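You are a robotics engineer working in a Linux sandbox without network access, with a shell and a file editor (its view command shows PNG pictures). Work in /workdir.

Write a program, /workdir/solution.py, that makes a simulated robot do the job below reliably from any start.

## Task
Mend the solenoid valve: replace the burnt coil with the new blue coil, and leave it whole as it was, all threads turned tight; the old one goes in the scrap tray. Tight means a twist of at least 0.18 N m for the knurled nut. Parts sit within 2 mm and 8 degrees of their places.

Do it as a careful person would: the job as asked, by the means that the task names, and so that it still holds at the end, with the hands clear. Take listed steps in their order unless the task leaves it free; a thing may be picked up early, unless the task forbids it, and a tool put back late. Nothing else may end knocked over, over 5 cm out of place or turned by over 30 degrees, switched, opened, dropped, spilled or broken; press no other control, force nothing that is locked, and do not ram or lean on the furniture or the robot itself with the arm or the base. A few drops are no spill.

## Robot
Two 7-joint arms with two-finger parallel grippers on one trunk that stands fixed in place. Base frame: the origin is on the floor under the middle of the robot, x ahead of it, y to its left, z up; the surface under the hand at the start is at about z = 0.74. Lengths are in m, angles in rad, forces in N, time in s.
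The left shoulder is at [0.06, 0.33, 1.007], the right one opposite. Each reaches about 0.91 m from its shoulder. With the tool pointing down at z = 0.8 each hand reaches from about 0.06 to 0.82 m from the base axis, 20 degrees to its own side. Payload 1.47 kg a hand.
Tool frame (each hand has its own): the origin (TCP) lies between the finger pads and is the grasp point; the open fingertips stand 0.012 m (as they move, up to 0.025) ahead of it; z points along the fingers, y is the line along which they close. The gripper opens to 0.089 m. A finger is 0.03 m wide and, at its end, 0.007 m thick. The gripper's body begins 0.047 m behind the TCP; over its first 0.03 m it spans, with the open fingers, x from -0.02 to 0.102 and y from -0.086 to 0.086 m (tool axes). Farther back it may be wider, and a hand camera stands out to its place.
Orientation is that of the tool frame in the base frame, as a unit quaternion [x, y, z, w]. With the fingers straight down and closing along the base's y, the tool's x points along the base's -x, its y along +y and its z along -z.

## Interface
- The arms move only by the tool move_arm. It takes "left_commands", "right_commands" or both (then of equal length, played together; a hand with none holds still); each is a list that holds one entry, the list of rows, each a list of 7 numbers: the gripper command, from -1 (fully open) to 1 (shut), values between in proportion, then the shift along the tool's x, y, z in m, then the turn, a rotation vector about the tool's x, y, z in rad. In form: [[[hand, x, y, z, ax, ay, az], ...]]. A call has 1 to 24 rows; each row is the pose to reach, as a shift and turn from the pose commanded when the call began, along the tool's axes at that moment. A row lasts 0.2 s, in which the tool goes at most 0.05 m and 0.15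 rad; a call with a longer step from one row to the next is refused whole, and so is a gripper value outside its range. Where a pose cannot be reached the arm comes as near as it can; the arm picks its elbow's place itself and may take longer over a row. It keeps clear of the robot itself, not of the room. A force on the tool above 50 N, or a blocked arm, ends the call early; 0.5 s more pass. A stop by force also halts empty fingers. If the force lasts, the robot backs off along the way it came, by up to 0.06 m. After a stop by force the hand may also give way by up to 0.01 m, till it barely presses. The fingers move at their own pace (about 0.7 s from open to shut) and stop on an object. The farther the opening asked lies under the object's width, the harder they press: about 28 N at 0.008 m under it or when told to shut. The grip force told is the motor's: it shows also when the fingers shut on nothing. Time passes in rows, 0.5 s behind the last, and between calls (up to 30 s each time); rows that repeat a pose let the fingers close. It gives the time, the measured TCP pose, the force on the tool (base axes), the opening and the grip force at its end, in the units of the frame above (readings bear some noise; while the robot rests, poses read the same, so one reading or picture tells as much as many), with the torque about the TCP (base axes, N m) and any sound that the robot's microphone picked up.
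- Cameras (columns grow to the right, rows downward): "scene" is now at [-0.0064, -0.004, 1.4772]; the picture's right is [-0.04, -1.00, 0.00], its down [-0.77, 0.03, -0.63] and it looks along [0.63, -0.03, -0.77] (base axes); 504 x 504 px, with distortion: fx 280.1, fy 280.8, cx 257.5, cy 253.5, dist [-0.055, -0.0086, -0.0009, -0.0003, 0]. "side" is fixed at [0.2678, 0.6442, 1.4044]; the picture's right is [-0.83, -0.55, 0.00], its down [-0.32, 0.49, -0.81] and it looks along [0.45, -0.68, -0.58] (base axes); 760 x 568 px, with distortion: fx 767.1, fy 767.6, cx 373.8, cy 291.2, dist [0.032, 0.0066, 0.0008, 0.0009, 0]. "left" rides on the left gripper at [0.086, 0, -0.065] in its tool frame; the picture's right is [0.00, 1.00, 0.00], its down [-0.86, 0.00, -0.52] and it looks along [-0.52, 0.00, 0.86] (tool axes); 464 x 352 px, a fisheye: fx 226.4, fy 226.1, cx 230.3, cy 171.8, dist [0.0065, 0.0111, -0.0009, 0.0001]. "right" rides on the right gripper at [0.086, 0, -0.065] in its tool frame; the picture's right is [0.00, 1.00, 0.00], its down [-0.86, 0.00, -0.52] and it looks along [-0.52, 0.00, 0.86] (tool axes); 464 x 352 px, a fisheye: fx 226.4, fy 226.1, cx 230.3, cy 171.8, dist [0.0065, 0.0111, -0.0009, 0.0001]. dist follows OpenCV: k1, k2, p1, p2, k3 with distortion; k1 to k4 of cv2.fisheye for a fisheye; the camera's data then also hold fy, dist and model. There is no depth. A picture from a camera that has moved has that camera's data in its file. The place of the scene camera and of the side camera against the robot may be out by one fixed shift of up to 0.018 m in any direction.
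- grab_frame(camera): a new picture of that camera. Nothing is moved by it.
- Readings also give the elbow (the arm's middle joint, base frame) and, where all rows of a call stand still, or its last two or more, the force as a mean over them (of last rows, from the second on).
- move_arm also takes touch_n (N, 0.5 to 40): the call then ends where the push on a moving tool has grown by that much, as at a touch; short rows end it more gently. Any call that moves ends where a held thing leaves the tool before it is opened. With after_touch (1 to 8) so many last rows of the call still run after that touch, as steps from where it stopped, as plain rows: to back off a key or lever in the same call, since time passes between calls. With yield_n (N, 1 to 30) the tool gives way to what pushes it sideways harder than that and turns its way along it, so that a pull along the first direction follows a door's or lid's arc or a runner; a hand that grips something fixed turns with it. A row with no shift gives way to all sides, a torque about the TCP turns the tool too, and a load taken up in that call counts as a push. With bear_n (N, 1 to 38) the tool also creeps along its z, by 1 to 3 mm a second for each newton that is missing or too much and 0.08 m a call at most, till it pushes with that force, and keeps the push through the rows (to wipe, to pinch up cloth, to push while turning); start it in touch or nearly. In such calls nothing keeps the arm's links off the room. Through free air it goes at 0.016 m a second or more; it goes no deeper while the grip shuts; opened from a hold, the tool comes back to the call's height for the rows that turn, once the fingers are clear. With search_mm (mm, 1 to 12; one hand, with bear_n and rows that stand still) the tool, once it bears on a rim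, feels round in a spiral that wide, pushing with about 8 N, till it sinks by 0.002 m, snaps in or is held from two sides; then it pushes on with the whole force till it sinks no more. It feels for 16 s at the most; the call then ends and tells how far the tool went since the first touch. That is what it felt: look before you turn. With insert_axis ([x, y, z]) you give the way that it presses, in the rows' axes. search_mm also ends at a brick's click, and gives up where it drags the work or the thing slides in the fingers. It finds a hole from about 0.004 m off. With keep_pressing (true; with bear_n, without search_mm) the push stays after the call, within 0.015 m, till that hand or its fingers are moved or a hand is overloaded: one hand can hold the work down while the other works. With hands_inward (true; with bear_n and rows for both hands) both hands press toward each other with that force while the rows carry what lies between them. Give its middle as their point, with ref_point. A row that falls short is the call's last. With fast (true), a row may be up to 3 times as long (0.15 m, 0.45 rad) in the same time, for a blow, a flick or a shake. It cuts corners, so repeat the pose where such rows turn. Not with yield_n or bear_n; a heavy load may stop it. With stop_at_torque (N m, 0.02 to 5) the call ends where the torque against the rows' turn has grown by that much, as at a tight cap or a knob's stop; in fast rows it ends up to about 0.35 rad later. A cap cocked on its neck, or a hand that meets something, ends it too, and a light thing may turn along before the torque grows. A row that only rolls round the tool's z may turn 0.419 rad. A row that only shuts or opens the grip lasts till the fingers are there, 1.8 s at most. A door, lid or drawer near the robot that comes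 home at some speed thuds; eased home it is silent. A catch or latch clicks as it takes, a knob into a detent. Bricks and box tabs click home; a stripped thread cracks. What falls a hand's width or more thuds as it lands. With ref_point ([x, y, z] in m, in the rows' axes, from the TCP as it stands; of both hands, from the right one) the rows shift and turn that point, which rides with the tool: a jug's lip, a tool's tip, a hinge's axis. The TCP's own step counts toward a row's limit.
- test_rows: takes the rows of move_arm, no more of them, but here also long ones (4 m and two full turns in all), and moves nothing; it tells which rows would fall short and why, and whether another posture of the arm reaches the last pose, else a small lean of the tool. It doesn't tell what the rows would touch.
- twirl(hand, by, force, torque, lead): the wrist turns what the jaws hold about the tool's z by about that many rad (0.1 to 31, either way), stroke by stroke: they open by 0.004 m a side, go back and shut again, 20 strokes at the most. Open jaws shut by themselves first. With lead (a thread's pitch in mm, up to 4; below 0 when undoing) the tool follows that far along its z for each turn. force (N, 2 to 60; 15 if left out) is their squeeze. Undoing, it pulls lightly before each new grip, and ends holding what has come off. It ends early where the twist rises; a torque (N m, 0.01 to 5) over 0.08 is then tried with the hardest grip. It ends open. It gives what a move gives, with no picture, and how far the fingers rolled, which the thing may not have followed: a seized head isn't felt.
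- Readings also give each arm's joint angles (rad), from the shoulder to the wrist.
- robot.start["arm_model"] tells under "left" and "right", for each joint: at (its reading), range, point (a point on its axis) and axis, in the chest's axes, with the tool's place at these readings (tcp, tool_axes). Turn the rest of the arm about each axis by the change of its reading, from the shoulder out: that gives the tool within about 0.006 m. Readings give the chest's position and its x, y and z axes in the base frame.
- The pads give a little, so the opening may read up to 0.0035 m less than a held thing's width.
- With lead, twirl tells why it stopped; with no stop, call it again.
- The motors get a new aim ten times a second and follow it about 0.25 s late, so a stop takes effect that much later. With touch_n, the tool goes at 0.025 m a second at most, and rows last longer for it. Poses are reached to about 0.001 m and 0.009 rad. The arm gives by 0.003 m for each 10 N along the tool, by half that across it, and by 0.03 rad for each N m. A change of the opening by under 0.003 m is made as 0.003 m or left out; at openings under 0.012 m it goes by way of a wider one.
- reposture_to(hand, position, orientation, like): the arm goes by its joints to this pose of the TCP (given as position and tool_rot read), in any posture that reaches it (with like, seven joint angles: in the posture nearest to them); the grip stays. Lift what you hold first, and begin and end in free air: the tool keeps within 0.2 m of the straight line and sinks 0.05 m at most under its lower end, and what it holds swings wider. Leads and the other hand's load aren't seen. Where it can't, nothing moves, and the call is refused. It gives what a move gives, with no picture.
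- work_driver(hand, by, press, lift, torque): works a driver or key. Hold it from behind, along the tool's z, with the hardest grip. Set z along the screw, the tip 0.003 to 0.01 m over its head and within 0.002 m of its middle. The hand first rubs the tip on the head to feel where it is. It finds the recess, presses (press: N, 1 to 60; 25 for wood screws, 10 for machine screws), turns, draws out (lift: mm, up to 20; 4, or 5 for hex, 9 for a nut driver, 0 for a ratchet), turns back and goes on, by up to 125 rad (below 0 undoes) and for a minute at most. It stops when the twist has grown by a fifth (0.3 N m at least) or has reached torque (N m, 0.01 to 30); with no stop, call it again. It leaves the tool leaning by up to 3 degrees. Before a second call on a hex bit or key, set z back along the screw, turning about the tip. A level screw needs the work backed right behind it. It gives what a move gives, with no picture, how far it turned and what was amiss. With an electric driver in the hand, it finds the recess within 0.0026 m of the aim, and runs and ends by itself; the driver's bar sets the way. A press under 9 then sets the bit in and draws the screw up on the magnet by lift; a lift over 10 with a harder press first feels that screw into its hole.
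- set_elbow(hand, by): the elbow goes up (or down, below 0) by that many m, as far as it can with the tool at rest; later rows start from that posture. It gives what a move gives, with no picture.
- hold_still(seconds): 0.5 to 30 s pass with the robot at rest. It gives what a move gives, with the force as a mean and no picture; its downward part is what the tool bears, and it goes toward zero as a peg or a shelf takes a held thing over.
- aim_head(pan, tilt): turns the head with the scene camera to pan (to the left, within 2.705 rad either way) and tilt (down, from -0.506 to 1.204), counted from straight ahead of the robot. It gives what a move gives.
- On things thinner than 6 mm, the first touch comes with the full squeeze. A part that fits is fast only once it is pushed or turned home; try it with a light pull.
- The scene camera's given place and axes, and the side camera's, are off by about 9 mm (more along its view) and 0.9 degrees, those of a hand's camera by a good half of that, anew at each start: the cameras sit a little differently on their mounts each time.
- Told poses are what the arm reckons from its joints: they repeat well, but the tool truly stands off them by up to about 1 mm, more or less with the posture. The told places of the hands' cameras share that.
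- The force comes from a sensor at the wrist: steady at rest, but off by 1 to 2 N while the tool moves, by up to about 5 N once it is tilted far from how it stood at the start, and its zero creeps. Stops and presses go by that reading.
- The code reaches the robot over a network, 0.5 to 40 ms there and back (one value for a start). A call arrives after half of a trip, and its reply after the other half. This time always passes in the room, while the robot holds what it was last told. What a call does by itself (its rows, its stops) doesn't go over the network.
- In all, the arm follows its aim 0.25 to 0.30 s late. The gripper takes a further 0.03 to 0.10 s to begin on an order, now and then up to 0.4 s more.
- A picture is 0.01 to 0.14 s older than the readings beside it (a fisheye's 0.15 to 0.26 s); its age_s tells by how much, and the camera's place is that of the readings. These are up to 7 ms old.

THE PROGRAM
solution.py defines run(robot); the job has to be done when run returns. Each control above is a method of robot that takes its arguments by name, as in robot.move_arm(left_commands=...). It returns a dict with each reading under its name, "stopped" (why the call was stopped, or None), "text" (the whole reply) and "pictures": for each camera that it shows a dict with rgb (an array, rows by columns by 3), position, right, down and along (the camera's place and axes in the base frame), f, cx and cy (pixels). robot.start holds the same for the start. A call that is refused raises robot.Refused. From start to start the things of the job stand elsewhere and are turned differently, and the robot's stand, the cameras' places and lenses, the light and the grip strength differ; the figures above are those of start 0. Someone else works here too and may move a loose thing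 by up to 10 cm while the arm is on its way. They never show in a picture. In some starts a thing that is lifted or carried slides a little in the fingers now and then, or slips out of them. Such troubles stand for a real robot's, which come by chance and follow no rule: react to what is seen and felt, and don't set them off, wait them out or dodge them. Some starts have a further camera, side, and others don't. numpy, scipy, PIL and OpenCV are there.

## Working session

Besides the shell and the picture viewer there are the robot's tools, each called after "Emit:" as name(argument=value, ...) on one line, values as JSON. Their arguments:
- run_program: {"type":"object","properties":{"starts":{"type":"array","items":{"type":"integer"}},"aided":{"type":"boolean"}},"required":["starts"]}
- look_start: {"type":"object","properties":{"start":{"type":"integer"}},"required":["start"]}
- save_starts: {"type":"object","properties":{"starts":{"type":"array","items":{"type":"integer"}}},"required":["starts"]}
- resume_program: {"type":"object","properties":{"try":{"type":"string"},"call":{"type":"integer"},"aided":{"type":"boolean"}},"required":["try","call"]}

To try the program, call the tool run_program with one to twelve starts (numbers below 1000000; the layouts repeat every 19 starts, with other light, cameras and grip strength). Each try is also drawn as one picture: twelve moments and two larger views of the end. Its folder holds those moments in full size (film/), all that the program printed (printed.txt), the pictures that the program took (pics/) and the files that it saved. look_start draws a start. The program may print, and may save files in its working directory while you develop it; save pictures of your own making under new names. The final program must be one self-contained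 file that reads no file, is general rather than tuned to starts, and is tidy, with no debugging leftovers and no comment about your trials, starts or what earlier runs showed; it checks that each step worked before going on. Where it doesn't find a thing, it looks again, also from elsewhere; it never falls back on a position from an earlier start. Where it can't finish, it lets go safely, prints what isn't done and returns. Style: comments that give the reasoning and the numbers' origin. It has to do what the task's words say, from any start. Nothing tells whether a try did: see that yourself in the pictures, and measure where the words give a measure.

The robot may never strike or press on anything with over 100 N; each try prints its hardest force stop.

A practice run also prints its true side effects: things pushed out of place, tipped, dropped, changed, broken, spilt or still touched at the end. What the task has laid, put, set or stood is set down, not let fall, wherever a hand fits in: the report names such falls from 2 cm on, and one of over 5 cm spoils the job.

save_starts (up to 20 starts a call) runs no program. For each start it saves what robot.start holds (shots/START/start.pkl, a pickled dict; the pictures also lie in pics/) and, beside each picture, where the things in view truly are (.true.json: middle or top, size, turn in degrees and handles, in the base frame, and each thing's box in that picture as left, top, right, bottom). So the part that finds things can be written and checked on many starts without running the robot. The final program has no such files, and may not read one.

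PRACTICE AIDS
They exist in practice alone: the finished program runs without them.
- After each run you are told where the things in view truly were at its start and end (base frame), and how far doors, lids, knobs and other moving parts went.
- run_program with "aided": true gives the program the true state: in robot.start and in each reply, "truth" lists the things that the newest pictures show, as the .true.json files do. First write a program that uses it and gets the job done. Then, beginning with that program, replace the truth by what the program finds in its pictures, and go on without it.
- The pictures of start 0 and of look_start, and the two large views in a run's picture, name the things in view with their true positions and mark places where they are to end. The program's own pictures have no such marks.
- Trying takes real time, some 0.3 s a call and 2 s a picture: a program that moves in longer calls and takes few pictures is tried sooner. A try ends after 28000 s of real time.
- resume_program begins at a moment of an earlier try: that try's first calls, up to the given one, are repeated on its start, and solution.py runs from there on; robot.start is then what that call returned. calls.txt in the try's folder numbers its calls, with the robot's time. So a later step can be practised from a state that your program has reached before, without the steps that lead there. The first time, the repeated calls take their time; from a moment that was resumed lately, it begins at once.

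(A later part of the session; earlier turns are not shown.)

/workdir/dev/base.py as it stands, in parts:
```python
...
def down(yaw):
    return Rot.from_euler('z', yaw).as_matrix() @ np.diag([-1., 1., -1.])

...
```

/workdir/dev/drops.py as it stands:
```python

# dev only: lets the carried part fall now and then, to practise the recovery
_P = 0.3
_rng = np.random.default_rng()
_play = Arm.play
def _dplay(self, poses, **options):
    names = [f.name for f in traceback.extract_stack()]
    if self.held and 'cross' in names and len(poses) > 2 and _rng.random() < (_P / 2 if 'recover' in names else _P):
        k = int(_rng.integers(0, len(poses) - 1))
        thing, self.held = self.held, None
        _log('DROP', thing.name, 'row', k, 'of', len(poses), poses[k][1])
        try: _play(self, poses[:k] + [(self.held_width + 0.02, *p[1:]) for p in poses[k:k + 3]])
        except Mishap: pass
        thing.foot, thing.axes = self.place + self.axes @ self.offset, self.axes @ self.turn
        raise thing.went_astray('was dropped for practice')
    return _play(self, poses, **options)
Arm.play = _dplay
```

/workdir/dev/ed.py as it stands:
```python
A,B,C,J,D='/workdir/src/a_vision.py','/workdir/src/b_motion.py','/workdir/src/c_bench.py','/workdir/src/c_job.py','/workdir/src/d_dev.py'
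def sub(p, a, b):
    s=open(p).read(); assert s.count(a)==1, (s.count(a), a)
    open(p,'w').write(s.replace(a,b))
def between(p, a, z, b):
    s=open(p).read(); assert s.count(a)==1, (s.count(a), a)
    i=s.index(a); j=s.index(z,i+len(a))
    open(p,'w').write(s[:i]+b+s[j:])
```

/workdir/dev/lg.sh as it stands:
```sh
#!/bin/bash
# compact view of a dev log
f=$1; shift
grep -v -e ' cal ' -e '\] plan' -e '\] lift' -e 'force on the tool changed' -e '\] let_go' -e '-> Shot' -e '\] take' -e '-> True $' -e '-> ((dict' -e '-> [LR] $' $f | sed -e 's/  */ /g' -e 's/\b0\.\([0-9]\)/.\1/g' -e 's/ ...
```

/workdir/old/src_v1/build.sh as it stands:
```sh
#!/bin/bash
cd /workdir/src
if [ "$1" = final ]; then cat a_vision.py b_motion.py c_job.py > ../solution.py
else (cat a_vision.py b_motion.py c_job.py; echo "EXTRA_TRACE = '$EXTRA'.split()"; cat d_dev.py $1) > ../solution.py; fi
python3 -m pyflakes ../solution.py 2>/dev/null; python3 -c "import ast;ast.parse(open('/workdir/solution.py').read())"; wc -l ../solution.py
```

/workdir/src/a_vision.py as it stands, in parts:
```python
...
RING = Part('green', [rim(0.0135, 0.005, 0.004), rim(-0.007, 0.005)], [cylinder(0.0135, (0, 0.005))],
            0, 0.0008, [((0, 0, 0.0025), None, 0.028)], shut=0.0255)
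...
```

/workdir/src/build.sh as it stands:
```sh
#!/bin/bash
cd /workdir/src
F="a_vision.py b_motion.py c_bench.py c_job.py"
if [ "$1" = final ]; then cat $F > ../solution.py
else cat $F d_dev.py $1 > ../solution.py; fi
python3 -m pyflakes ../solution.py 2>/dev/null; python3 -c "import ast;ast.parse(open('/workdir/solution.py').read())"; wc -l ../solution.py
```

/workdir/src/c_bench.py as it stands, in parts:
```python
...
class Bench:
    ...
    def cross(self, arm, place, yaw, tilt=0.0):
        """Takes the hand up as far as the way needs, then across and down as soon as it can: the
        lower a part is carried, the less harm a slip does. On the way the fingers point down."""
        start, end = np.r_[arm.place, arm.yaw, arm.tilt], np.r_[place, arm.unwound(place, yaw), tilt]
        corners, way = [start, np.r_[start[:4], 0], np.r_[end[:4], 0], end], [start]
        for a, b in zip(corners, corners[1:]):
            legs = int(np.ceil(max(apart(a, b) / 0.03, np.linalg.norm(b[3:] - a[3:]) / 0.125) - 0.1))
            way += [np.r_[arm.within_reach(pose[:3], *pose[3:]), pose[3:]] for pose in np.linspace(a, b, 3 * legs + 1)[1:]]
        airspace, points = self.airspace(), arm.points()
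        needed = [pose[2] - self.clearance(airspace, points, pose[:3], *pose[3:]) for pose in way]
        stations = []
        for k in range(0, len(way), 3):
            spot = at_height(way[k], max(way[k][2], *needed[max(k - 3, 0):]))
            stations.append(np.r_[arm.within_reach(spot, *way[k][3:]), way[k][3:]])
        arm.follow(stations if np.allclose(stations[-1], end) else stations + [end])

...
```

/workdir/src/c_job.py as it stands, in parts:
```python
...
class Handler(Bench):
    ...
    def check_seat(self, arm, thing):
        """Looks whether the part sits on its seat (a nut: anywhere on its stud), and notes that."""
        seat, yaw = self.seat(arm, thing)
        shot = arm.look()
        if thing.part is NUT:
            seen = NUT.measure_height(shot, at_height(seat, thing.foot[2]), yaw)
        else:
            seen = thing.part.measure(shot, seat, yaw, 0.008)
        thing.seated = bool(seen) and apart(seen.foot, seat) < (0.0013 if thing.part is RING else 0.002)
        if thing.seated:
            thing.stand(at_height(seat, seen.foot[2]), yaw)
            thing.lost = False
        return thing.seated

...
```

Emit:
run_program(starts=[2,9,10,11,12,13,14,15,16,17,18,7], aided=true)

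```text
start 2: the program ran to its end; ended at 1181 s after 813 calls; force stops 0; side effects: none; picture: runs/036_start2/film.png
truly, at the start (base frame, m): grey coil middle [0.67, 0.051, 0.801], turned -90.0 degrees; blue coil middle [0.701, -0.168, 0.761], turned 50.0 degrees; clamp bridge middle [0.677, 0.015, 0.838], turned -90.0 degrees; knurled nut middle [0.677, 0.051, 0.84], turned -90.0 degrees; knurled nut middle [0.677, -0.021, 0.84], turned -90.0 degrees; burnt coil middle [0.67, -0.021, 0.801], turned -90.0 degrees; scrap tray inside top [0.568, -0.242, 0.744], turned -89.0 degrees; ribbed parts board middle [0.677, 0.245, 0.75], turned -90.0 degrees; scrap tray middle [0.568, -0.242, 0.755], turned -89.0 degrees
truly, at the end (base frame, m): grey coil middle [0.67, 0.051, 0.801], turned -90.0 degrees; blue coil middle [0.67, -0.021, 0.801], turned -89.0 degrees; clamp bridge middle [0.678, 0.015, 0.838], turned -90.0 degrees; knurled nut middle [0.677, 0.051, 0.84], turned -24.0 degrees; knurled nut middle [0.677, -0.021, 0.84], turned -88.0 degrees; burnt coil middle [0.554, -0.245, 0.765], turned -105.0 degrees; scrap tray inside top [0.568, -0.242, 0.744], turned -89.0 degrees; scrap tray middle [0.568, -0.242, 0.755], turned -89.0 degrees; ribbed parts board middle [0.677, 0.245, 0.75], turned -90.0 degrees
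The valve is mended.

start 9: the program ran to its end; ended at 1294 s after 908 calls; force stops 0; side effects: none; picture: runs/036_start9/film.png
truly, at the start (base frame, m): grey coil middle [0.62, 0.201, 0.801], turned -90.0 degrees; blue coil middle [0.504, 0.099, 0.761], turned -88.0 degrees; clamp bridge middle [0.627, 0.165, 0.838], turned -90.0 degrees; knurled nut middle [0.627, 0.201, 0.84], turned -90.0 degrees; knurled nut middle [0.627, 0.129, 0.84], turned -90.0 degrees; burnt coil middle [0.62, 0.129, 0.801], turned -90.0 degrees; scrap tray inside top [0.627, -0.179, 0.744], turned -83.0 degrees; scrap tray middle [0.627, -0.179, 0.755], turned -83.0 degrees; ribbed parts board middle [0.627, 0.395, 0.75], turned -90.0 degrees
truly, at the end (base frame, m): grey coil middle [0.62, 0.201, 0.801], turned -90.0 degrees; blue coil middle [0.621, 0.129, 0.801], turned -91.0 degrees; clamp bridge middle [0.627, 0.166, 0.838], turned -89.0 degrees; knurled nut middle [0.627, 0.201, 0.84], turned -1.0 degrees; knurled nut middle [0.627, 0.129, 0.84], turned -32.0 degrees; burnt coil middle [0.63, -0.177, 0.765], turned 174.0 degrees; scrap tray inside top [0.627, -0.179, 0.744], turned -83.0 degrees; ribbed parts board middle [0.627, 0.395, 0.75], turned -90.0 degrees; scrap tray middle [0.627, -0.179, 0.755], turned -83.0 degrees
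Trying again: the burnt coil slipped out of the fingers.
The valve is mended.

start 10: the program ran to its end; ended at 1113 s after 812 calls; force stops 0; side effects: none; picture: runs/036_start10/film.png
truly, at the start (base frame, m): grey coil middle [0.57, 0.151, 0.801], turned -90.0 degrees; blue coil middle [0.643, 0.084, 0.761], turned -20.0 degrees; clamp bridge middle [0.577, 0.115, 0.838], turned -90.0 degrees; knurled nut middle [0.577, 0.151, 0.84], turned -90.0 degrees; knurled nut middle [0.577, 0.079, 0.84], turned -90.0 degrees; burnt coil middle [0.57, 0.079, 0.801], turned -90.0 degrees; scrap tray inside top [0.606, -0.18, 0.744], turned 144.0 degrees; scrap tray middle [0.606, -0.18, 0.755], turned 144.0 degrees
truly, at the end (base frame, m): grey coil middle [0.57, 0.151, 0.801], turned -90.0 degrees; blue coil middle [0.571, 0.079, 0.801], turned -90.0 degrees; clamp bridge middle [0.578, 0.114, 0.838], turned -90.0 degrees; knurled nut middle [0.577, 0.151, 0.84], turned -20.0 degrees; knurled nut middle [0.577, 0.079, 0.84], turned -6.0 degrees; burnt coil middle [0.603, -0.183, 0.765], turned -121.0 degrees; scrap tray inside top [0.606, -0.18, 0.744], turned 144.0 degrees; ribbed parts board middle [0.577, 0.345, 0.75], turned -90.0 degrees; scrap tray middle [0.606, -0.18, 0.755], turned 144.0 degrees
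The valve is mended.

start 11: the program ran to its end; ended at 1189 s after 829 calls; force stops 0; side effects: none; picture: runs/036_start11/film.png
truly, at the start (base frame, m): grey coil middle [0.67, 0.151, 0.801], turned -90.0 degrees; blue coil middle [0.523, 0.003, 0.761], turned 133.0 degrees; clamp bridge middle [0.677, 0.115, 0.838], turned -90.0 degrees; knurled nut middle [0.677, 0.151, 0.84], turned -90.0 degrees; knurled nut middle [0.677, 0.079, 0.84], turned -90.0 degrees; burnt coil middle [0.67, 0.079, 0.801], turned -90.0 degrees; scrap tray inside top [0.572, -0.163, 0.744], turned -55.0 degrees; scrap tray middle [0.572, -0.163, 0.755], turned -55.0 degrees
truly, at the end (base frame, m): grey coil middle [0.67, 0.151, 0.801], turned -90.0 degrees; blue coil middle [0.67, 0.079, 0.801], turned -89.0 degrees; clamp bridge middle [0.678, 0.114, 0.838], turned -90.0 degrees; knurled nut middle [0.677, 0.151, 0.84], turned -48.0 degrees; knurled nut middle [0.677, 0.079, 0.84], turned 45.0 degrees; burnt coil middle [0.57, -0.162, 0.765], turned -103.0 degrees; scrap tray inside top [0.572, -0.163, 0.744], turned -55.0 degrees; scrap tray middle [0.572, -0.163, 0.755], turned -55.0 degrees; ribbed parts board middle [0.677, 0.345, 0.75], turned -90.0 degrees
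The valve is mended.

start 12: the program ran to its end; ended at 1126 s after 804 calls; force stops 0; side effects: none; picture: runs/036_start12/film.png
truly, at the start (base frame, m): grey coil middle [0.57, 0.201, 0.801], turned -90.0 degrees; blue coil middle [0.668, 0.145, 0.761], turned -76.0 degrees; clamp bridge middle [0.577, 0.165, 0.838], turned -90.0 degrees; knurled nut middle [0.577, 0.201, 0.84], turned -90.0 degrees; knurled nut middle [0.577, 0.129, 0.84], turned -90.0 degrees; burnt coil middle [0.57, 0.129, 0.801], turned -90.0 degrees; scrap tray inside top [0.46, -0.022, 0.744], turned -56.0 degrees; scrap tray middle [0.46, -0.022, 0.755], turned -56.0 degrees; ribbed parts board middle [0.577, 0.395, 0.75], turned -90.0 degrees
truly, at the end (base frame, m): grey coil middle [0.57, 0.201, 0.801], turned -90.0 degrees; blue coil middle [0.57, 0.129, 0.801], turned -88.0 degrees; clamp bridge middle [0.578, 0.165, 0.838], turned -90.0 degrees; knurled nut middle [0.577, 0.201, 0.84], turned 39.0 degrees; knurled nut middle [0.577, 0.129, 0.84], turned -23.0 degrees; burnt coil middle [0.455, -0.022, 0.765], turned -120.0 degrees; scrap tray inside top [0.46, -0.022, 0.744], turned -56.0 degrees; ribbed parts board middle [0.577, 0.395, 0.75], turned -90.0 degrees
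The valve is mended.

start 13: the program ran to its end; ended at 1211 s after 842 calls; force stops 0; side effects: none; picture: runs/036_start13/film.png
truly, at the start (base frame, m): grey coil middle [0.62, 0.251, 0.801], turned -90.0 degrees; blue coil middle [0.689, 0.129, 0.761], turned 160.0 degrees; clamp bridge middle [0.627, 0.215, 0.838], turned -90.0 degrees; knurled nut middle [0.627, 0.251, 0.84], turned -90.0 degrees; knurled nut middle [0.627, 0.179, 0.84], turned -90.0 degrees; burnt coil middle [0.62, 0.179, 0.801], turned -90.0 degrees; scrap tray inside top [0.584, -0.07, 0.744], turned -52.0 degrees; scrap tray middle [0.584, -0.07, 0.755], turned -52.0 degrees
truly, at the end (base frame, m): grey coil middle [0.62, 0.251, 0.801], turned -90.0 degrees; blue coil middle [0.62, 0.179, 0.801], turned -91.0 degrees; clamp bridge middle [0.627, 0.216, 0.838], turned -90.0 degrees; knurled nut middle [0.627, 0.251, 0.84], turned -80.0 degrees; knurled nut middle [0.627, 0.179, 0.84], turned -25.0 degrees; burnt coil middle [0.579, -0.078, 0.765], turned -120.0 degrees; scrap tray inside top [0.584, -0.07, 0.744], turned -52.0 degrees; ribbed parts board middle [0.627, 0.445, 0.75], turned -90.0 degrees; scrap tray middle [0.584, -0.07, 0.755], turned -52.0 degrees
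Trying again: the nut is no longer where it was seen.
The valve is mended.

start 14: the program ran to its end; ended at 1300 s after 924 calls; force stops 0; side effects: none; picture: runs/036_start14/film.png
truly, at the start (base frame, m): grey coil middle [0.57, 0.151, 0.801], turned -90.0 degrees; blue coil middle [0.698, -0.036, 0.761], turned 155.0 degrees; clamp bridge middle [0.577, 0.115, 0.838], turned -90.0 degrees; knurled nut middle [0.577, 0.151, 0.84], turned -90.0 degrees; knurled nut middle [0.577, 0.079, 0.84], turned -90.0 degrees; burnt coil middle [0.57, 0.079, 0.801], turned -90.0 degrees; scrap tray inside top [0.618, -0.178, 0.744], turned -88.0 degrees; scrap tray middle [0.618, -0.178, 0.755], turned -88.0 degrees; ribbed parts board middle [0.577, 0.345, 0.75], turned -90.0 degrees
truly, at the end (base frame, m): grey coil middle [0.57, 0.151, 0.801], turned -90.0 degrees; blue coil middle [0.57, 0.079, 0.801], turned -90.0 degrees; clamp bridge middle [0.577, 0.116, 0.838], turned -90.0 degrees; knurled nut middle [0.577, 0.151, 0.84], turned -33.0 degrees; knurled nut middle [0.577, 0.079, 0.84], turned 0.0 degrees; burnt coil middle [0.613, -0.177, 0.765], turned -119.0 degrees; scrap tray inside top [0.618, -0.178, 0.744], turned -88.0 degrees; ribbed parts board middle [0.577, 0.345, 0.75], turned -90.0 degrees; scrap tray middle [0.618, -0.178, 0.755], turned -88.0 degrees
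Trying again: the seal ring slipped out of the fingers.
The valve is mended.

start 15: the program ran to its end; ended at 1140 s after 818 calls; force stops 0; side effects: none; picture: runs/036_start15/film.png
truly, at the start (base frame, m): grey coil middle [0.57, 0.201, 0.801], turned -90.0 degrees; blue coil middle [0.614, 0.002, 0.761], turned -108.0 degrees; clamp bridge middle [0.577, 0.165, 0.838], turned -90.0 degrees; knurled nut middle [0.577, 0.201, 0.84], turned -90.0 degrees; knurled nut middle [0.577, 0.129, 0.84], turned -90.0 degrees; burnt coil middle [0.57, 0.129, 0.801], turned -90.0 degrees; scrap tray inside top [0.433, 0.013, 0.744], turned 71.0 degrees; ribbed parts board middle [0.577, 0.395, 0.75], turned -90.0 degrees; scrap tray middle [0.433, 0.013, 0.755], turned 71.0 degrees
truly, at the end (base frame, m): grey coil middle [0.57, 0.201, 0.801], turned -90.0 degrees; blue coil middle [0.57, 0.129, 0.801], turned -89.0 degrees; clamp bridge middle [0.578, 0.165, 0.838], turned -90.0 degrees; knurled nut middle [0.577, 0.201, 0.84], turned -48.0 degrees; knurled nut middle [0.577, 0.129, 0.84], turned -30.0 degrees; burnt coil middle [0.43, 0.013, 0.765], turned -120.0 degrees; scrap tray inside top [0.433, 0.013, 0.744], turned 71.0 degrees; ribbed parts board middle [0.577, 0.395, 0.75], turned -90.0 degrees
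The valve is mended.

start 16: the program ran to its end; ended at 1161 s after 808 calls; force stops 0; side effects: none; picture: runs/036_start16/film.png
truly, at the start (base frame, m): grey coil middle [0.67, 0.251, 0.801], turned -90.0 degrees; blue coil middle [0.665, 0.058, 0.761], turned 102.0 degrees; clamp bridge middle [0.677, 0.215, 0.838], turned -90.0 degrees; knurled nut middle [0.677, 0.251, 0.84], turned -90.0 degrees; knurled nut middle [0.677, 0.179, 0.84], turned -90.0 degrees; burnt coil middle [0.67, 0.179, 0.801], turned -90.0 degrees; scrap tray inside top [0.617, -0.091, 0.744], turned -101.0 degrees; scrap tray middle [0.617, -0.091, 0.755], turned -101.0 degrees; ribbed parts board middle [0.677, 0.445, 0.75], turned -90.0 degrees
truly, at the end (base frame, m): grey coil middle [0.67, 0.251, 0.801], turned -90.0 degrees; blue coil middle [0.67, 0.179, 0.801], turned -89.0 degrees; clamp bridge middle [0.678, 0.215, 0.838], turned -90.0 degrees; knurled nut middle [0.677, 0.251, 0.84], turned -64.0 degrees; knurled nut middle [0.677, 0.179, 0.84], turned -28.0 degrees; burnt coil middle [0.61, -0.089, 0.765], turned -105.0 degrees; scrap tray inside top [0.617, -0.091, 0.744], turned -101.0 degrees; ribbed parts board middle [0.677, 0.445, 0.75], turned -90.0 degrees; scrap tray middle [0.617, -0.091, 0.755], turned -101.0 degrees
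The valve is mended.

start 17: the program ran to its end; ended at 1275 s after 935 calls; force stops 0; side effects: none; picture: runs/036_start17/film.png
truly, at the start (base frame, m): grey coil middle [0.57, 0.151, 0.801], turned -90.0 degrees; blue coil middle [0.639, 0.017, 0.761], turned -108.0 degrees; clamp bridge middle [0.577, 0.115, 0.838], turned -90.0 degrees; knurled nut middle [0.577, 0.151, 0.84], turned -90.0 degrees; knurled nut middle [0.577, 0.079, 0.84], turned -90.0 degrees; burnt coil middle [0.57, 0.079, 0.801], turned -90.0 degrees; scrap tray inside top [0.468, -0.074, 0.744], turned -119.0 degrees; scrap tray middle [0.468, -0.074, 0.755], turned -119.0 degrees
truly, at the end (base frame, m): grey coil middle [0.57, 0.151, 0.801], turned -90.0 degrees; blue coil middle [0.571, 0.079, 0.801], turned -89.0 degrees; clamp bridge middle [0.577, 0.115, 0.838], turned -90.0 degrees; knurled nut middle [0.577, 0.151, 0.84], turned -31.0 degrees; knurled nut middle [0.577, 0.079, 0.84], turned -24.0 degrees; burnt coil middle [0.462, -0.069, 0.765], turned -105.0 degrees; scrap tray inside top [0.468, -0.074, 0.744], turned -119.0 degrees; ribbed parts board middle [0.577, 0.345, 0.75], turned -90.0 degrees; scrap tray middle [0.468, -0.074, 0.755], turned -119.0 degrees
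Trying again: the seal ring does not sit right.
The valve is mended.

start 18: the program ran to its end; ended at 1198 s after 851 calls; force stops 0; side effects: none; picture: runs/036_start18/film.png
truly, at the start (base frame, m): grey coil middle [0.62, 0.101, 0.801], turned -90.0 degrees; blue coil middle [0.713, 0.046, 0.761], turned -30.0 degrees; clamp bridge middle [0.627, 0.065, 0.838], turned -90.0 degrees; knurled nut middle [0.627, 0.101, 0.84], turned -90.0 degrees; knurled nut middle [0.627, 0.029, 0.84], turned -90.0 degrees; burnt coil middle [0.62, 0.029, 0.801], turned -90.0 degrees; scrap tray inside top [0.475, -0.105, 0.744], turned -57.0 degrees; scrap tray middle [0.475, -0.105, 0.755], turned -57.0 degrees
truly, at the end (base frame, m): grey coil middle [0.62, 0.101, 0.801], turned -90.0 degrees; blue coil middle [0.621, 0.029, 0.801], turned -90.0 degrees; clamp bridge middle [0.627, 0.065, 0.838], turned -90.0 degrees; knurled nut middle [0.627, 0.101, 0.84], turned -36.0 degrees; knurled nut middle [0.627, 0.029, 0.84], turned -9.0 degrees; burnt coil middle [0.464, -0.107, 0.765], turned -101.0 degrees; scrap tray inside top [0.475, -0.105, 0.744], turned -57.0 degrees; ribbed parts board middle [0.627, 0.295, 0.75], turned -90.0 degrees; scrap tray middle [0.475, -0.105, 0.755], turned -57.0 degrees
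Trying again: the seal ring does not sit right.
The valve is mended.

start 7: the program ran to its end; ended at 1250 s after 886 calls; force stops 0; side effects: none; picture: runs/036_start7/film.png
truly, at the start (base frame, m): grey coil middle [0.57, 0.201, 0.801], turned -90.0 degrees; blue coil middle [0.492, 0.072, 0.761], turned 110.0 degrees; clamp bridge middle [0.577, 0.165, 0.838], turned -90.0 degrees; knurled nut middle [0.577, 0.201, 0.84], turned -90.0 degrees; knurled nut middle [0.577, 0.129, 0.84], turned -90.0 degrees; burnt coil middle [0.57, 0.129, 0.801], turned -90.0 degrees; scrap tray inside top [0.527, -0.166, 0.744], turned -86.0 degrees; scrap tray middle [0.527, -0.166, 0.755], turned -86.0 degrees
truly, at the end (base frame, m): grey coil middle [0.57, 0.201, 0.801], turned -90.0 degrees; blue coil middle [0.57, 0.129, 0.801], turned -92.0 degrees; clamp bridge middle [0.578, 0.166, 0.838], turned -90.0 degrees; knurled nut middle [0.577, 0.201, 0.84], turned -119.0 degrees; knurled nut middle [0.577, 0.129, 0.84], turned -31.0 degrees; burnt coil middle [0.519, -0.164, 0.765], turned -120.0 degrees; scrap tray inside top [0.527, -0.166, 0.744], turned -86.0 degrees; ribbed parts board middle [0.577, 0.395, 0.75], turned -90.0 degrees; scrap tray middle [0.527, -0.166, 0.755], turned -86.0 degrees; valve leaflet middle [0.791, 0.276, 0.873], turned -90.0 degrees
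Trying again: the nut slipped out of the fingers.
Trying again: the seal ring slipped out of the fingers.
The valve is mended.
```

```bash
cd /workdir; for s in 13 17 18; do echo == $s; W=190 dev/lg.sh runs/036_start$s/dev.txt | grep -B9 -A8 '!!' | grep -v -e blobs -e back_off -e '\] recover'; done; grep -h TIGHT runs/036_start*/dev.txt | awk '{printf $3" "}'; echo; grep -c -e find_slot -e SEARCH runs/036_start*/dev.txt
```

```text
== 13
[611 t884] start_nut nut
[611 t884] fetch nut (L) [.6274 .2517 .8506]
[611 t884] locate nut L
m brass pic 614 at [.4597 .1791 .7407] -> .92 .80 [-.4 .5] 0
m brass pic 614 at [.46 .18 .7406] -> .92 .80 [-.7 -.3] 0
m brass pic 614 at [.5913 .1638 .7406] -> .12 .10 None
m brass pic 614 at [.5925 .27 .7406] -> .08 .08 None -> nut [.4593 .1797 .7406] yaw -9 lean 0 ERR [.3 .7 .6] dyaw 86 TRUE [.459, .179, .748] tilt 0 -> (L 1.3090 .0000 [0. 0. .0278] .0280 .03
[614 t888] reach_for nut (L 1.3090 .0000 [0. 0. .0278] .0280 .0340)
m brass pic 618 at [.4593 .1797 .7406] -> -.00 .00 None
!! Mishap the nut is no longer where it was seen
[619 t893] rise .0400 8 -> False [.4592 .1798 .8414] F [-.1 .6 0. ] q2 .213
[620 t895] search nut
pose brass pic 644 [.4649 .2479 .7554] -> .94 [.4648 .2492 .7615] up [ 0. -0. -1.] 1.0s
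m brass* pic 644 at [.4648 .2492 .7455] -> .52 .32 [-1.4 2.7] 0
m brass* pic 644 at [.4648 .2492 .7455] -> .52 .35 [2.4 1.3] 0
== 17
[438 t582] fit L [.5772 .0786 .8229] 1.0472
HELD seal ring [-.5 -.1 25.7] TRUE [-.5 .9 27. ] dyaw -90 tilt 0
m green pic 441 at [.5778 .0785 .8558] -> .68 .40 [.3 .5] 0
m green pic 441 at [.5778 .0785 .8564] -> .67 .42 [.1 0. ] 0
m green pic 441 at [.5778 .0785 .8564] -> .66 .41 [ .1 -0. ] 0
[442 t588] rise -.0281 5 -> True [.5772 .0782 .8488] F [ .4 -.3 .7] q2 .262
[444 t591] rise .0187 8 -> False [.5773 .0782 .8677] F [ 0. -.5 .4] q2 .267
[446 t593] check_seat L seal ring
m green pic 448 at [.5772 .0786 .8229] -> .65 .41 [.8 1.3] 0 -> False SEAT seal ring [.5774 .0786 .8231] yaw 178 lean 0 ERR [ .4 -.4 1.6] dyaw -90 TRUE [.577, .079, .824] tilt 0
!! Mishap the seal ring does not sit right
[449 t595] rise .0400 8 -> False [.5773 .0782 .9078] F [ .3 -.1 .4] q2 .279
[450 t598] search seal ring
pose green pic 474 [.578 .078 .8207] -> .54 [.5772 .0793 .8219] up [0. 0. 1.] .8s
pose green pic 498 [.5802 .0795 .8226] -> .55 [.5778 .0792 .8221] up [0. 0. 1.] 1.0s
== 18
[461 t632] fit L [.6266 .029 .8222] 1.0472
HELD seal ring [-.2 .1 25.4] TRUE [-.6 .1 25.5] dyaw -90 tilt 0
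m green pic 464 at [.6258 .0296 .8536] -> .71 .43 [.3 .2] 0
m green pic 464 at [.6258 .0296 .854 ] -> .70 .44 [ .1 -.1] 0
m green pic 464 at [.6258 .0296 .854 ] -> .70 .44 [ .1 -.1] 0
[468 t641] rise -.0275 5 -> True [.6269 .0289 .8477] F [-.5 -.6 1.1] q2 .358
[470 t644] rise .0190 8 -> False [.6266 .0289 .8676] F [ .1 -.8 .3] q2 .363
[472 t646] check_seat L seal ring
m green pic 474 at [.6266 .029 .8222] -> .71 .46 [1.1 1.2] 0 -> False SEAT seal ring [.6269 .0292 .8223] yaw 180 lean 0 ERR [-.1 .2 .8] dyaw -90 TRUE [.627, .029, .824] tilt 0
!! Mishap the seal ring does not sit right
[475 t648] rise .0400 8 -> False [.6264 .029 .9068] F [ .3 -.7 .1] q2 .374
[476 t650] search seal ring
pose green pic 500 [.6281 .029 .8216] -> .56 [.6268 .0293 .8208] up [0. 0. 1.] .8s -> FOUND seal ring [.6268 .0293 .8208] yaw 36 lean 0 ERR [-.2 .3 -.7] dyaw 126 TRUE [.627, .029, .824] tilt
[500 t682] check_seat L seal ring
m green pic 502 at [.6266 .029 .8222] -> .65 .53 [1.1 .4] 0 -> True SEAT seal ring [.6266 .029 .8222] yaw -180 lean 0 ERR [-.4 -0. .7] dyaw -90 TRUE [.627, .029, .824] tilt 0
11 11 1 12 6 14 9 5 12 11 13 14 8 9 9 12 6 9 8 13 8 13 12 11 
runs/036_start10/dev.txt:0
runs/036_start11/dev.txt:0
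runs/036_start12/dev.txt:0
runs/036_start13/dev.txt:0
runs/036_start14/dev.txt:0
runs/036_start15/dev.txt:0
runs/036_start16/dev.txt:0
runs/036_start17/dev.txt:0
runs/036_start18/dev.txt:0
runs/036_start2/dev.txt:0
runs/036_start7/dev.txt:0
runs/036_start9/dev.txt:0
```

```bash
cd /workdir; W=170 dev/lg.sh runs/036_start13/dev.txt | grep -A42 '!!' | grep -v -e blobs -e back_off -e '\] recover' -e '^m ' | head -24; python3 - <<'EOF'
import glob,numpy as np
for f in sorted(glob.glob('runs/036_start*/torque.txt')):
    rows=np.array([list(map(float,l.split())) for l in open(f)])
    segs=[];cur=[]
    for r in rows:
        if r[4]>15 and r[3]<.03: cur.append(r)
        elif cur: segs.append(np.array(cur)); cur=[]
    print(f.split('/')[1], ' | '.join(' '.join('%.0f'%(100*t) for t in s[:,2]) for s in segs))
EOF
```

```text
!! Mishap the nut is no longer where it was seen
[619 t893] rise .0400 8 -> False [.4592 .1798 .8414] F [-.1 .6 0. ] q2 .213
[620 t895] search nut
pose brass pic 644 [.4649 .2479 .7554] -> .94 [.4648 .2492 .7615] up [ 0. -0. -1.] 1.0s
[644 t927] install_nut nut
[644 t927] start_nut nut
[644 t927] fetch nut (L) [.6274 .2517 .8506]
[644 t927] locate nut L
[647 t932] reach_for nut (L 1.8326 .0000 [0. 0. .0278] .0280 .0340)
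[656 t943] rise -.0226 3 -> False [.4648 .2498 .7682] F [-.4 .6 .2] q2 .304
ATTACH nut [-.2 .8 28.7] yaw 10 w .0279 f 27.7
HELD nut [-.2 .8 28.7] TRUE [-0. .6 29.3] dyaw 106 tilt 0
ATTACH nut [-1.2 0. 28.7] yaw 10 w .0279 f 28.0
[664 t951] rise .0150 12 -> False [.4652 .2489 .7837] F [-.3 .5 -.7] q2 .312 -> (L 1.8362 .0000 [0. 0. .0278] .0280 .0340) 
HELD nut [-1.2 0. 28.7] TRUE [-.1 .3 29.5] dyaw 106 tilt 0
[672 t961] rise -.0120 5 -> True [.6277 .2512 .8684] F [-1.2 .6 .2] q2 .244
[678 t970] rise .0267 8 -> False [.6264 .251 .8954] F [-.3 .5 -.1] q2 .487
[679 t971] reach_for nut (L 1.5682 .0000 [0. 0. .0278] .0280 .0340)
[688 t981] rise -.0227 3 -> False [.6275 .252 .8669] F [-.3 .4 .2] q2 .361
STOP 771 stopped in row 3 (left hand): the torque grew by the amount asked; the commanded pose is now the measured one [.6275, .2518, .8594]
036_start10 2 13 17 9 20 24 26 28 27 21 22 19 19 16 12 8 10 25 33 36 | -6 0 16 16 11 22 21 26 25 29
036_start11 11 12 7 3 11 23 29 35 | 9 -1 15 8 14 10 24 28 29
036_start12 10 16 14 19 14 10 3 13 19 24 23 28 | -12 14 17 20 21 23 20 24 24 25 38
036_start13 1 13 16 13 16 14 13 7 16 21 22 27 31 | -6 16 8 8 6 19 20 25 27 27
036_start14 -1 3 8 0 12 16 18 5 11 7 4 7 17 20 24 25 | 10 1 12 17 16 20 21 16 13 11 1 8 -3 14 20 22 23 27
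036_start15 1 7 8 11 8 18 17 19 12 8 4 5 22 26 30 32 | -6 7 16 9 21 23 22 26 25 34
036_start16 -10 2 18 21 17 18 17 14 5 4 15 22 26 25 28 | -7 15 14 16 23 23 24 26
036_start17 0 14 17 15 12 -7 10 19 19 19 26 25 28 | -1 9 11 18 14 21 18 16 13 10 7 9 20 25 22 29 30
036_start18 4 17 19 25 32 | 6 12 10 21 25 24 30
036_start2 -7 9 15 17 17 18 17 13 12 7 4 16 24 28 26 | -1 12 7 11 17 18 22 17 22 25 28 26 33
036_start7 0 15 17 20 26 22 24 20 10 16 13 10 6 15 20 27 32 | 7 15 18 15 11 7 6 14 22 -2 24 27 22 24 30 31
036_start9 4 11 13 18 20 24 25 24 21 19 14 10 6 17 25 32 33 | 11 20 17 22 28 23 22 17 17 15 9 17 26 26 29 31 38
```

```bash
cd /workdir; for s in 7 9 14; do echo == $s; W=190 dev/lg.sh runs/036_start$s/dev.txt | grep -v '^m ' | grep -B3 -A7 '!!' | grep -v -e blobs -e back_off -e '\] recover' -e '\] search'; done; grep -h HELD runs/036_start*/dev.txt | python3 -c "
import sys,re,numpy as np,collections
D=collections.defaultdict(list)
for l in sys.stdin:
    m=re.match(r'\s*HELD (.*?) \[(.*?)\] TRUE \[(.*?)\] dyaw (\S+) tilt (\S+)',l)
    D[m[1]].append([*(np.array(m[2].split(),float)-np.array(m[3].split(),float)),float(m[4]),float(m[5])])
for k,v in D.items():
    v=np.array(v); print(k,len(v),'sd',v.std(0).round(1),'max',abs(v).max(0).round(1))
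"
```

```text
== 7
[321 t442] put_aside L
[321 t442] set_down L [.4 .15 .7402] 2.0954 .0000
STOP 322 stopped in row 5 (left hand): the held thing left the tool; the commanded pose is now the measured one [.4973, .1786, .8848]
!! Mishap the nut slipped out of the fingers
[323 t444] rise .0400 8 -> False [.4973 .1791 .9254] F [-.4 -.1 -.4] q2 .01
pose brass pic 348 [.4709 .1261 .7551] -> .94 [.4701 .125 .7609] up [ 0. -0. -1.] .9s
[348 t479] remove_nut nut
--
[457 t637] fit L [.5772 .1283 .8222] 1.3090
STOP 458 stopped in row 5 (left hand): the held thing left the tool; the commanded pose is now the measured one [.4739, .2484, .8801]
TEXT 458 heard: thud
!! Mishap the seal ring slipped out of the fingers
[459 t640] rise .0400 8 -> False [.4735 .2483 .92 ] F [-.7 -.1 -.1] q2 .199
pose green pic 484 [.4482 .277 .7489] -> .95 [.4477 .2775 .7455] up [ 0. -0. -1.] .8s -> FOUND seal ring [.4477 .2775 .7405] yaw 48 lean 0 ERR [ .7 -.5 1. ] dyaw 42 TRUE [.447, .278, .742] t
[484 t674] install seal ring
== 9
[404 t579] rise .0150 12 -> False [.4502 .0016 .8036] F [ 0. 0. -1.7] q2 .339 -> (R 5.4973 .0000 [0. 0. .048] .0390 .0510) 
[405 t580] set_down R [ .6285 -.1812 .7442] 4.9742
STOP 406 stopped in row 5 (right hand): the held thing left the tool; the commanded pose is now the measured one [.5265, -.0756, .8382]
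!! Mishap the burnt coil slipped out of the fingers
[407 t583] rise .0400 8 -> False [ .5263 -.0755 .878 ] F [ .1 .1 -.2] q2 .281
pose brown pic 432 [ .5473 -.0265 .7635] -> .79 [ .5465 -.0324 .7373] up [0. 0. 1.] 1.2s -> FOUND burnt coil [ .5465 -.0324 .7373] yaw 97 lean 0 ERR [-.4 1. -2.7] dyaw -1 TRUE [.546, -.027, 
[432 t616] scrap
== 14
[462 t648] fit L [.5763 .079 .8223] 1.0472
STOP 463 stopped in row 8 (left hand): the held thing left the tool; the commanded pose is now the measured one [.5662, .0779, .8801]
TEXT 463 heard: thud
!! Mishap the seal ring slipped out of the fingers
[464 t651] rise .0400 8 -> False [.5662 .0781 .9208] F [ .1 -.2 .5] q2 .288
pose green pic 489 [.5144 .0689 .7475] -> .78 [.5208 .0684 .741 ] up [0. 0. 1.] .8s -> FOUND seal ring [.5208 .0684 .741 ] yaw 15 lean 0 ERR [-.2 -.6 1.5] dyaw 141 TRUE [.521, .069, .742] ti
[489 t683] install seal ring
new coil 26 sd [1.1 0.6 0.4 1.4 0.3] max [2.5 1.9 1.1 4.  1. ]
seal ring 27 sd [ 0.6  0.5  0.6 78.8  0.2] max [  1.8   1.    1.3 148.    1. ]
bridge 24 sd [  0.6   0.4   0.5 174.2   0.2] max [  1.8   1.2   1.2 180.    1. ]
nut 48 sd [ 0.5  0.5  0.5 52.6  0.5] max [  1.2   1.4   1.3 156.    1. ]
burnt coil 3 sd [0.4 0.6 0.1 0.5 0. ] max [1.2 1.3 0.3 1.  0. ]
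```

```bash
cd /workdir; PYTHONPATH=dev python3 - <<'EOF'
from ed import *
sub(J, "(0.0013 if thing.part is RING else 0.002)", "0.002")
sub(C, "*needed[max(k - 3, 0):]))", "*needed[max(k - 3, 0):k + 7]))")
sub(C, '''"""Takes the hand up as far as the way needs, then across and down as soon as it can: the
        lower a part is carried, the less harm a slip does. On the way the fingers point down."""''',
'''"""Takes the hand across, no higher than the next 6 cm of the way need: the lower a part is
        carried, the less harm a slip does. On the way the fingers point down."""''')
EOF
src/build.sh /workdir/dev/drops.py
```

```text
1637 ../solution.py
```

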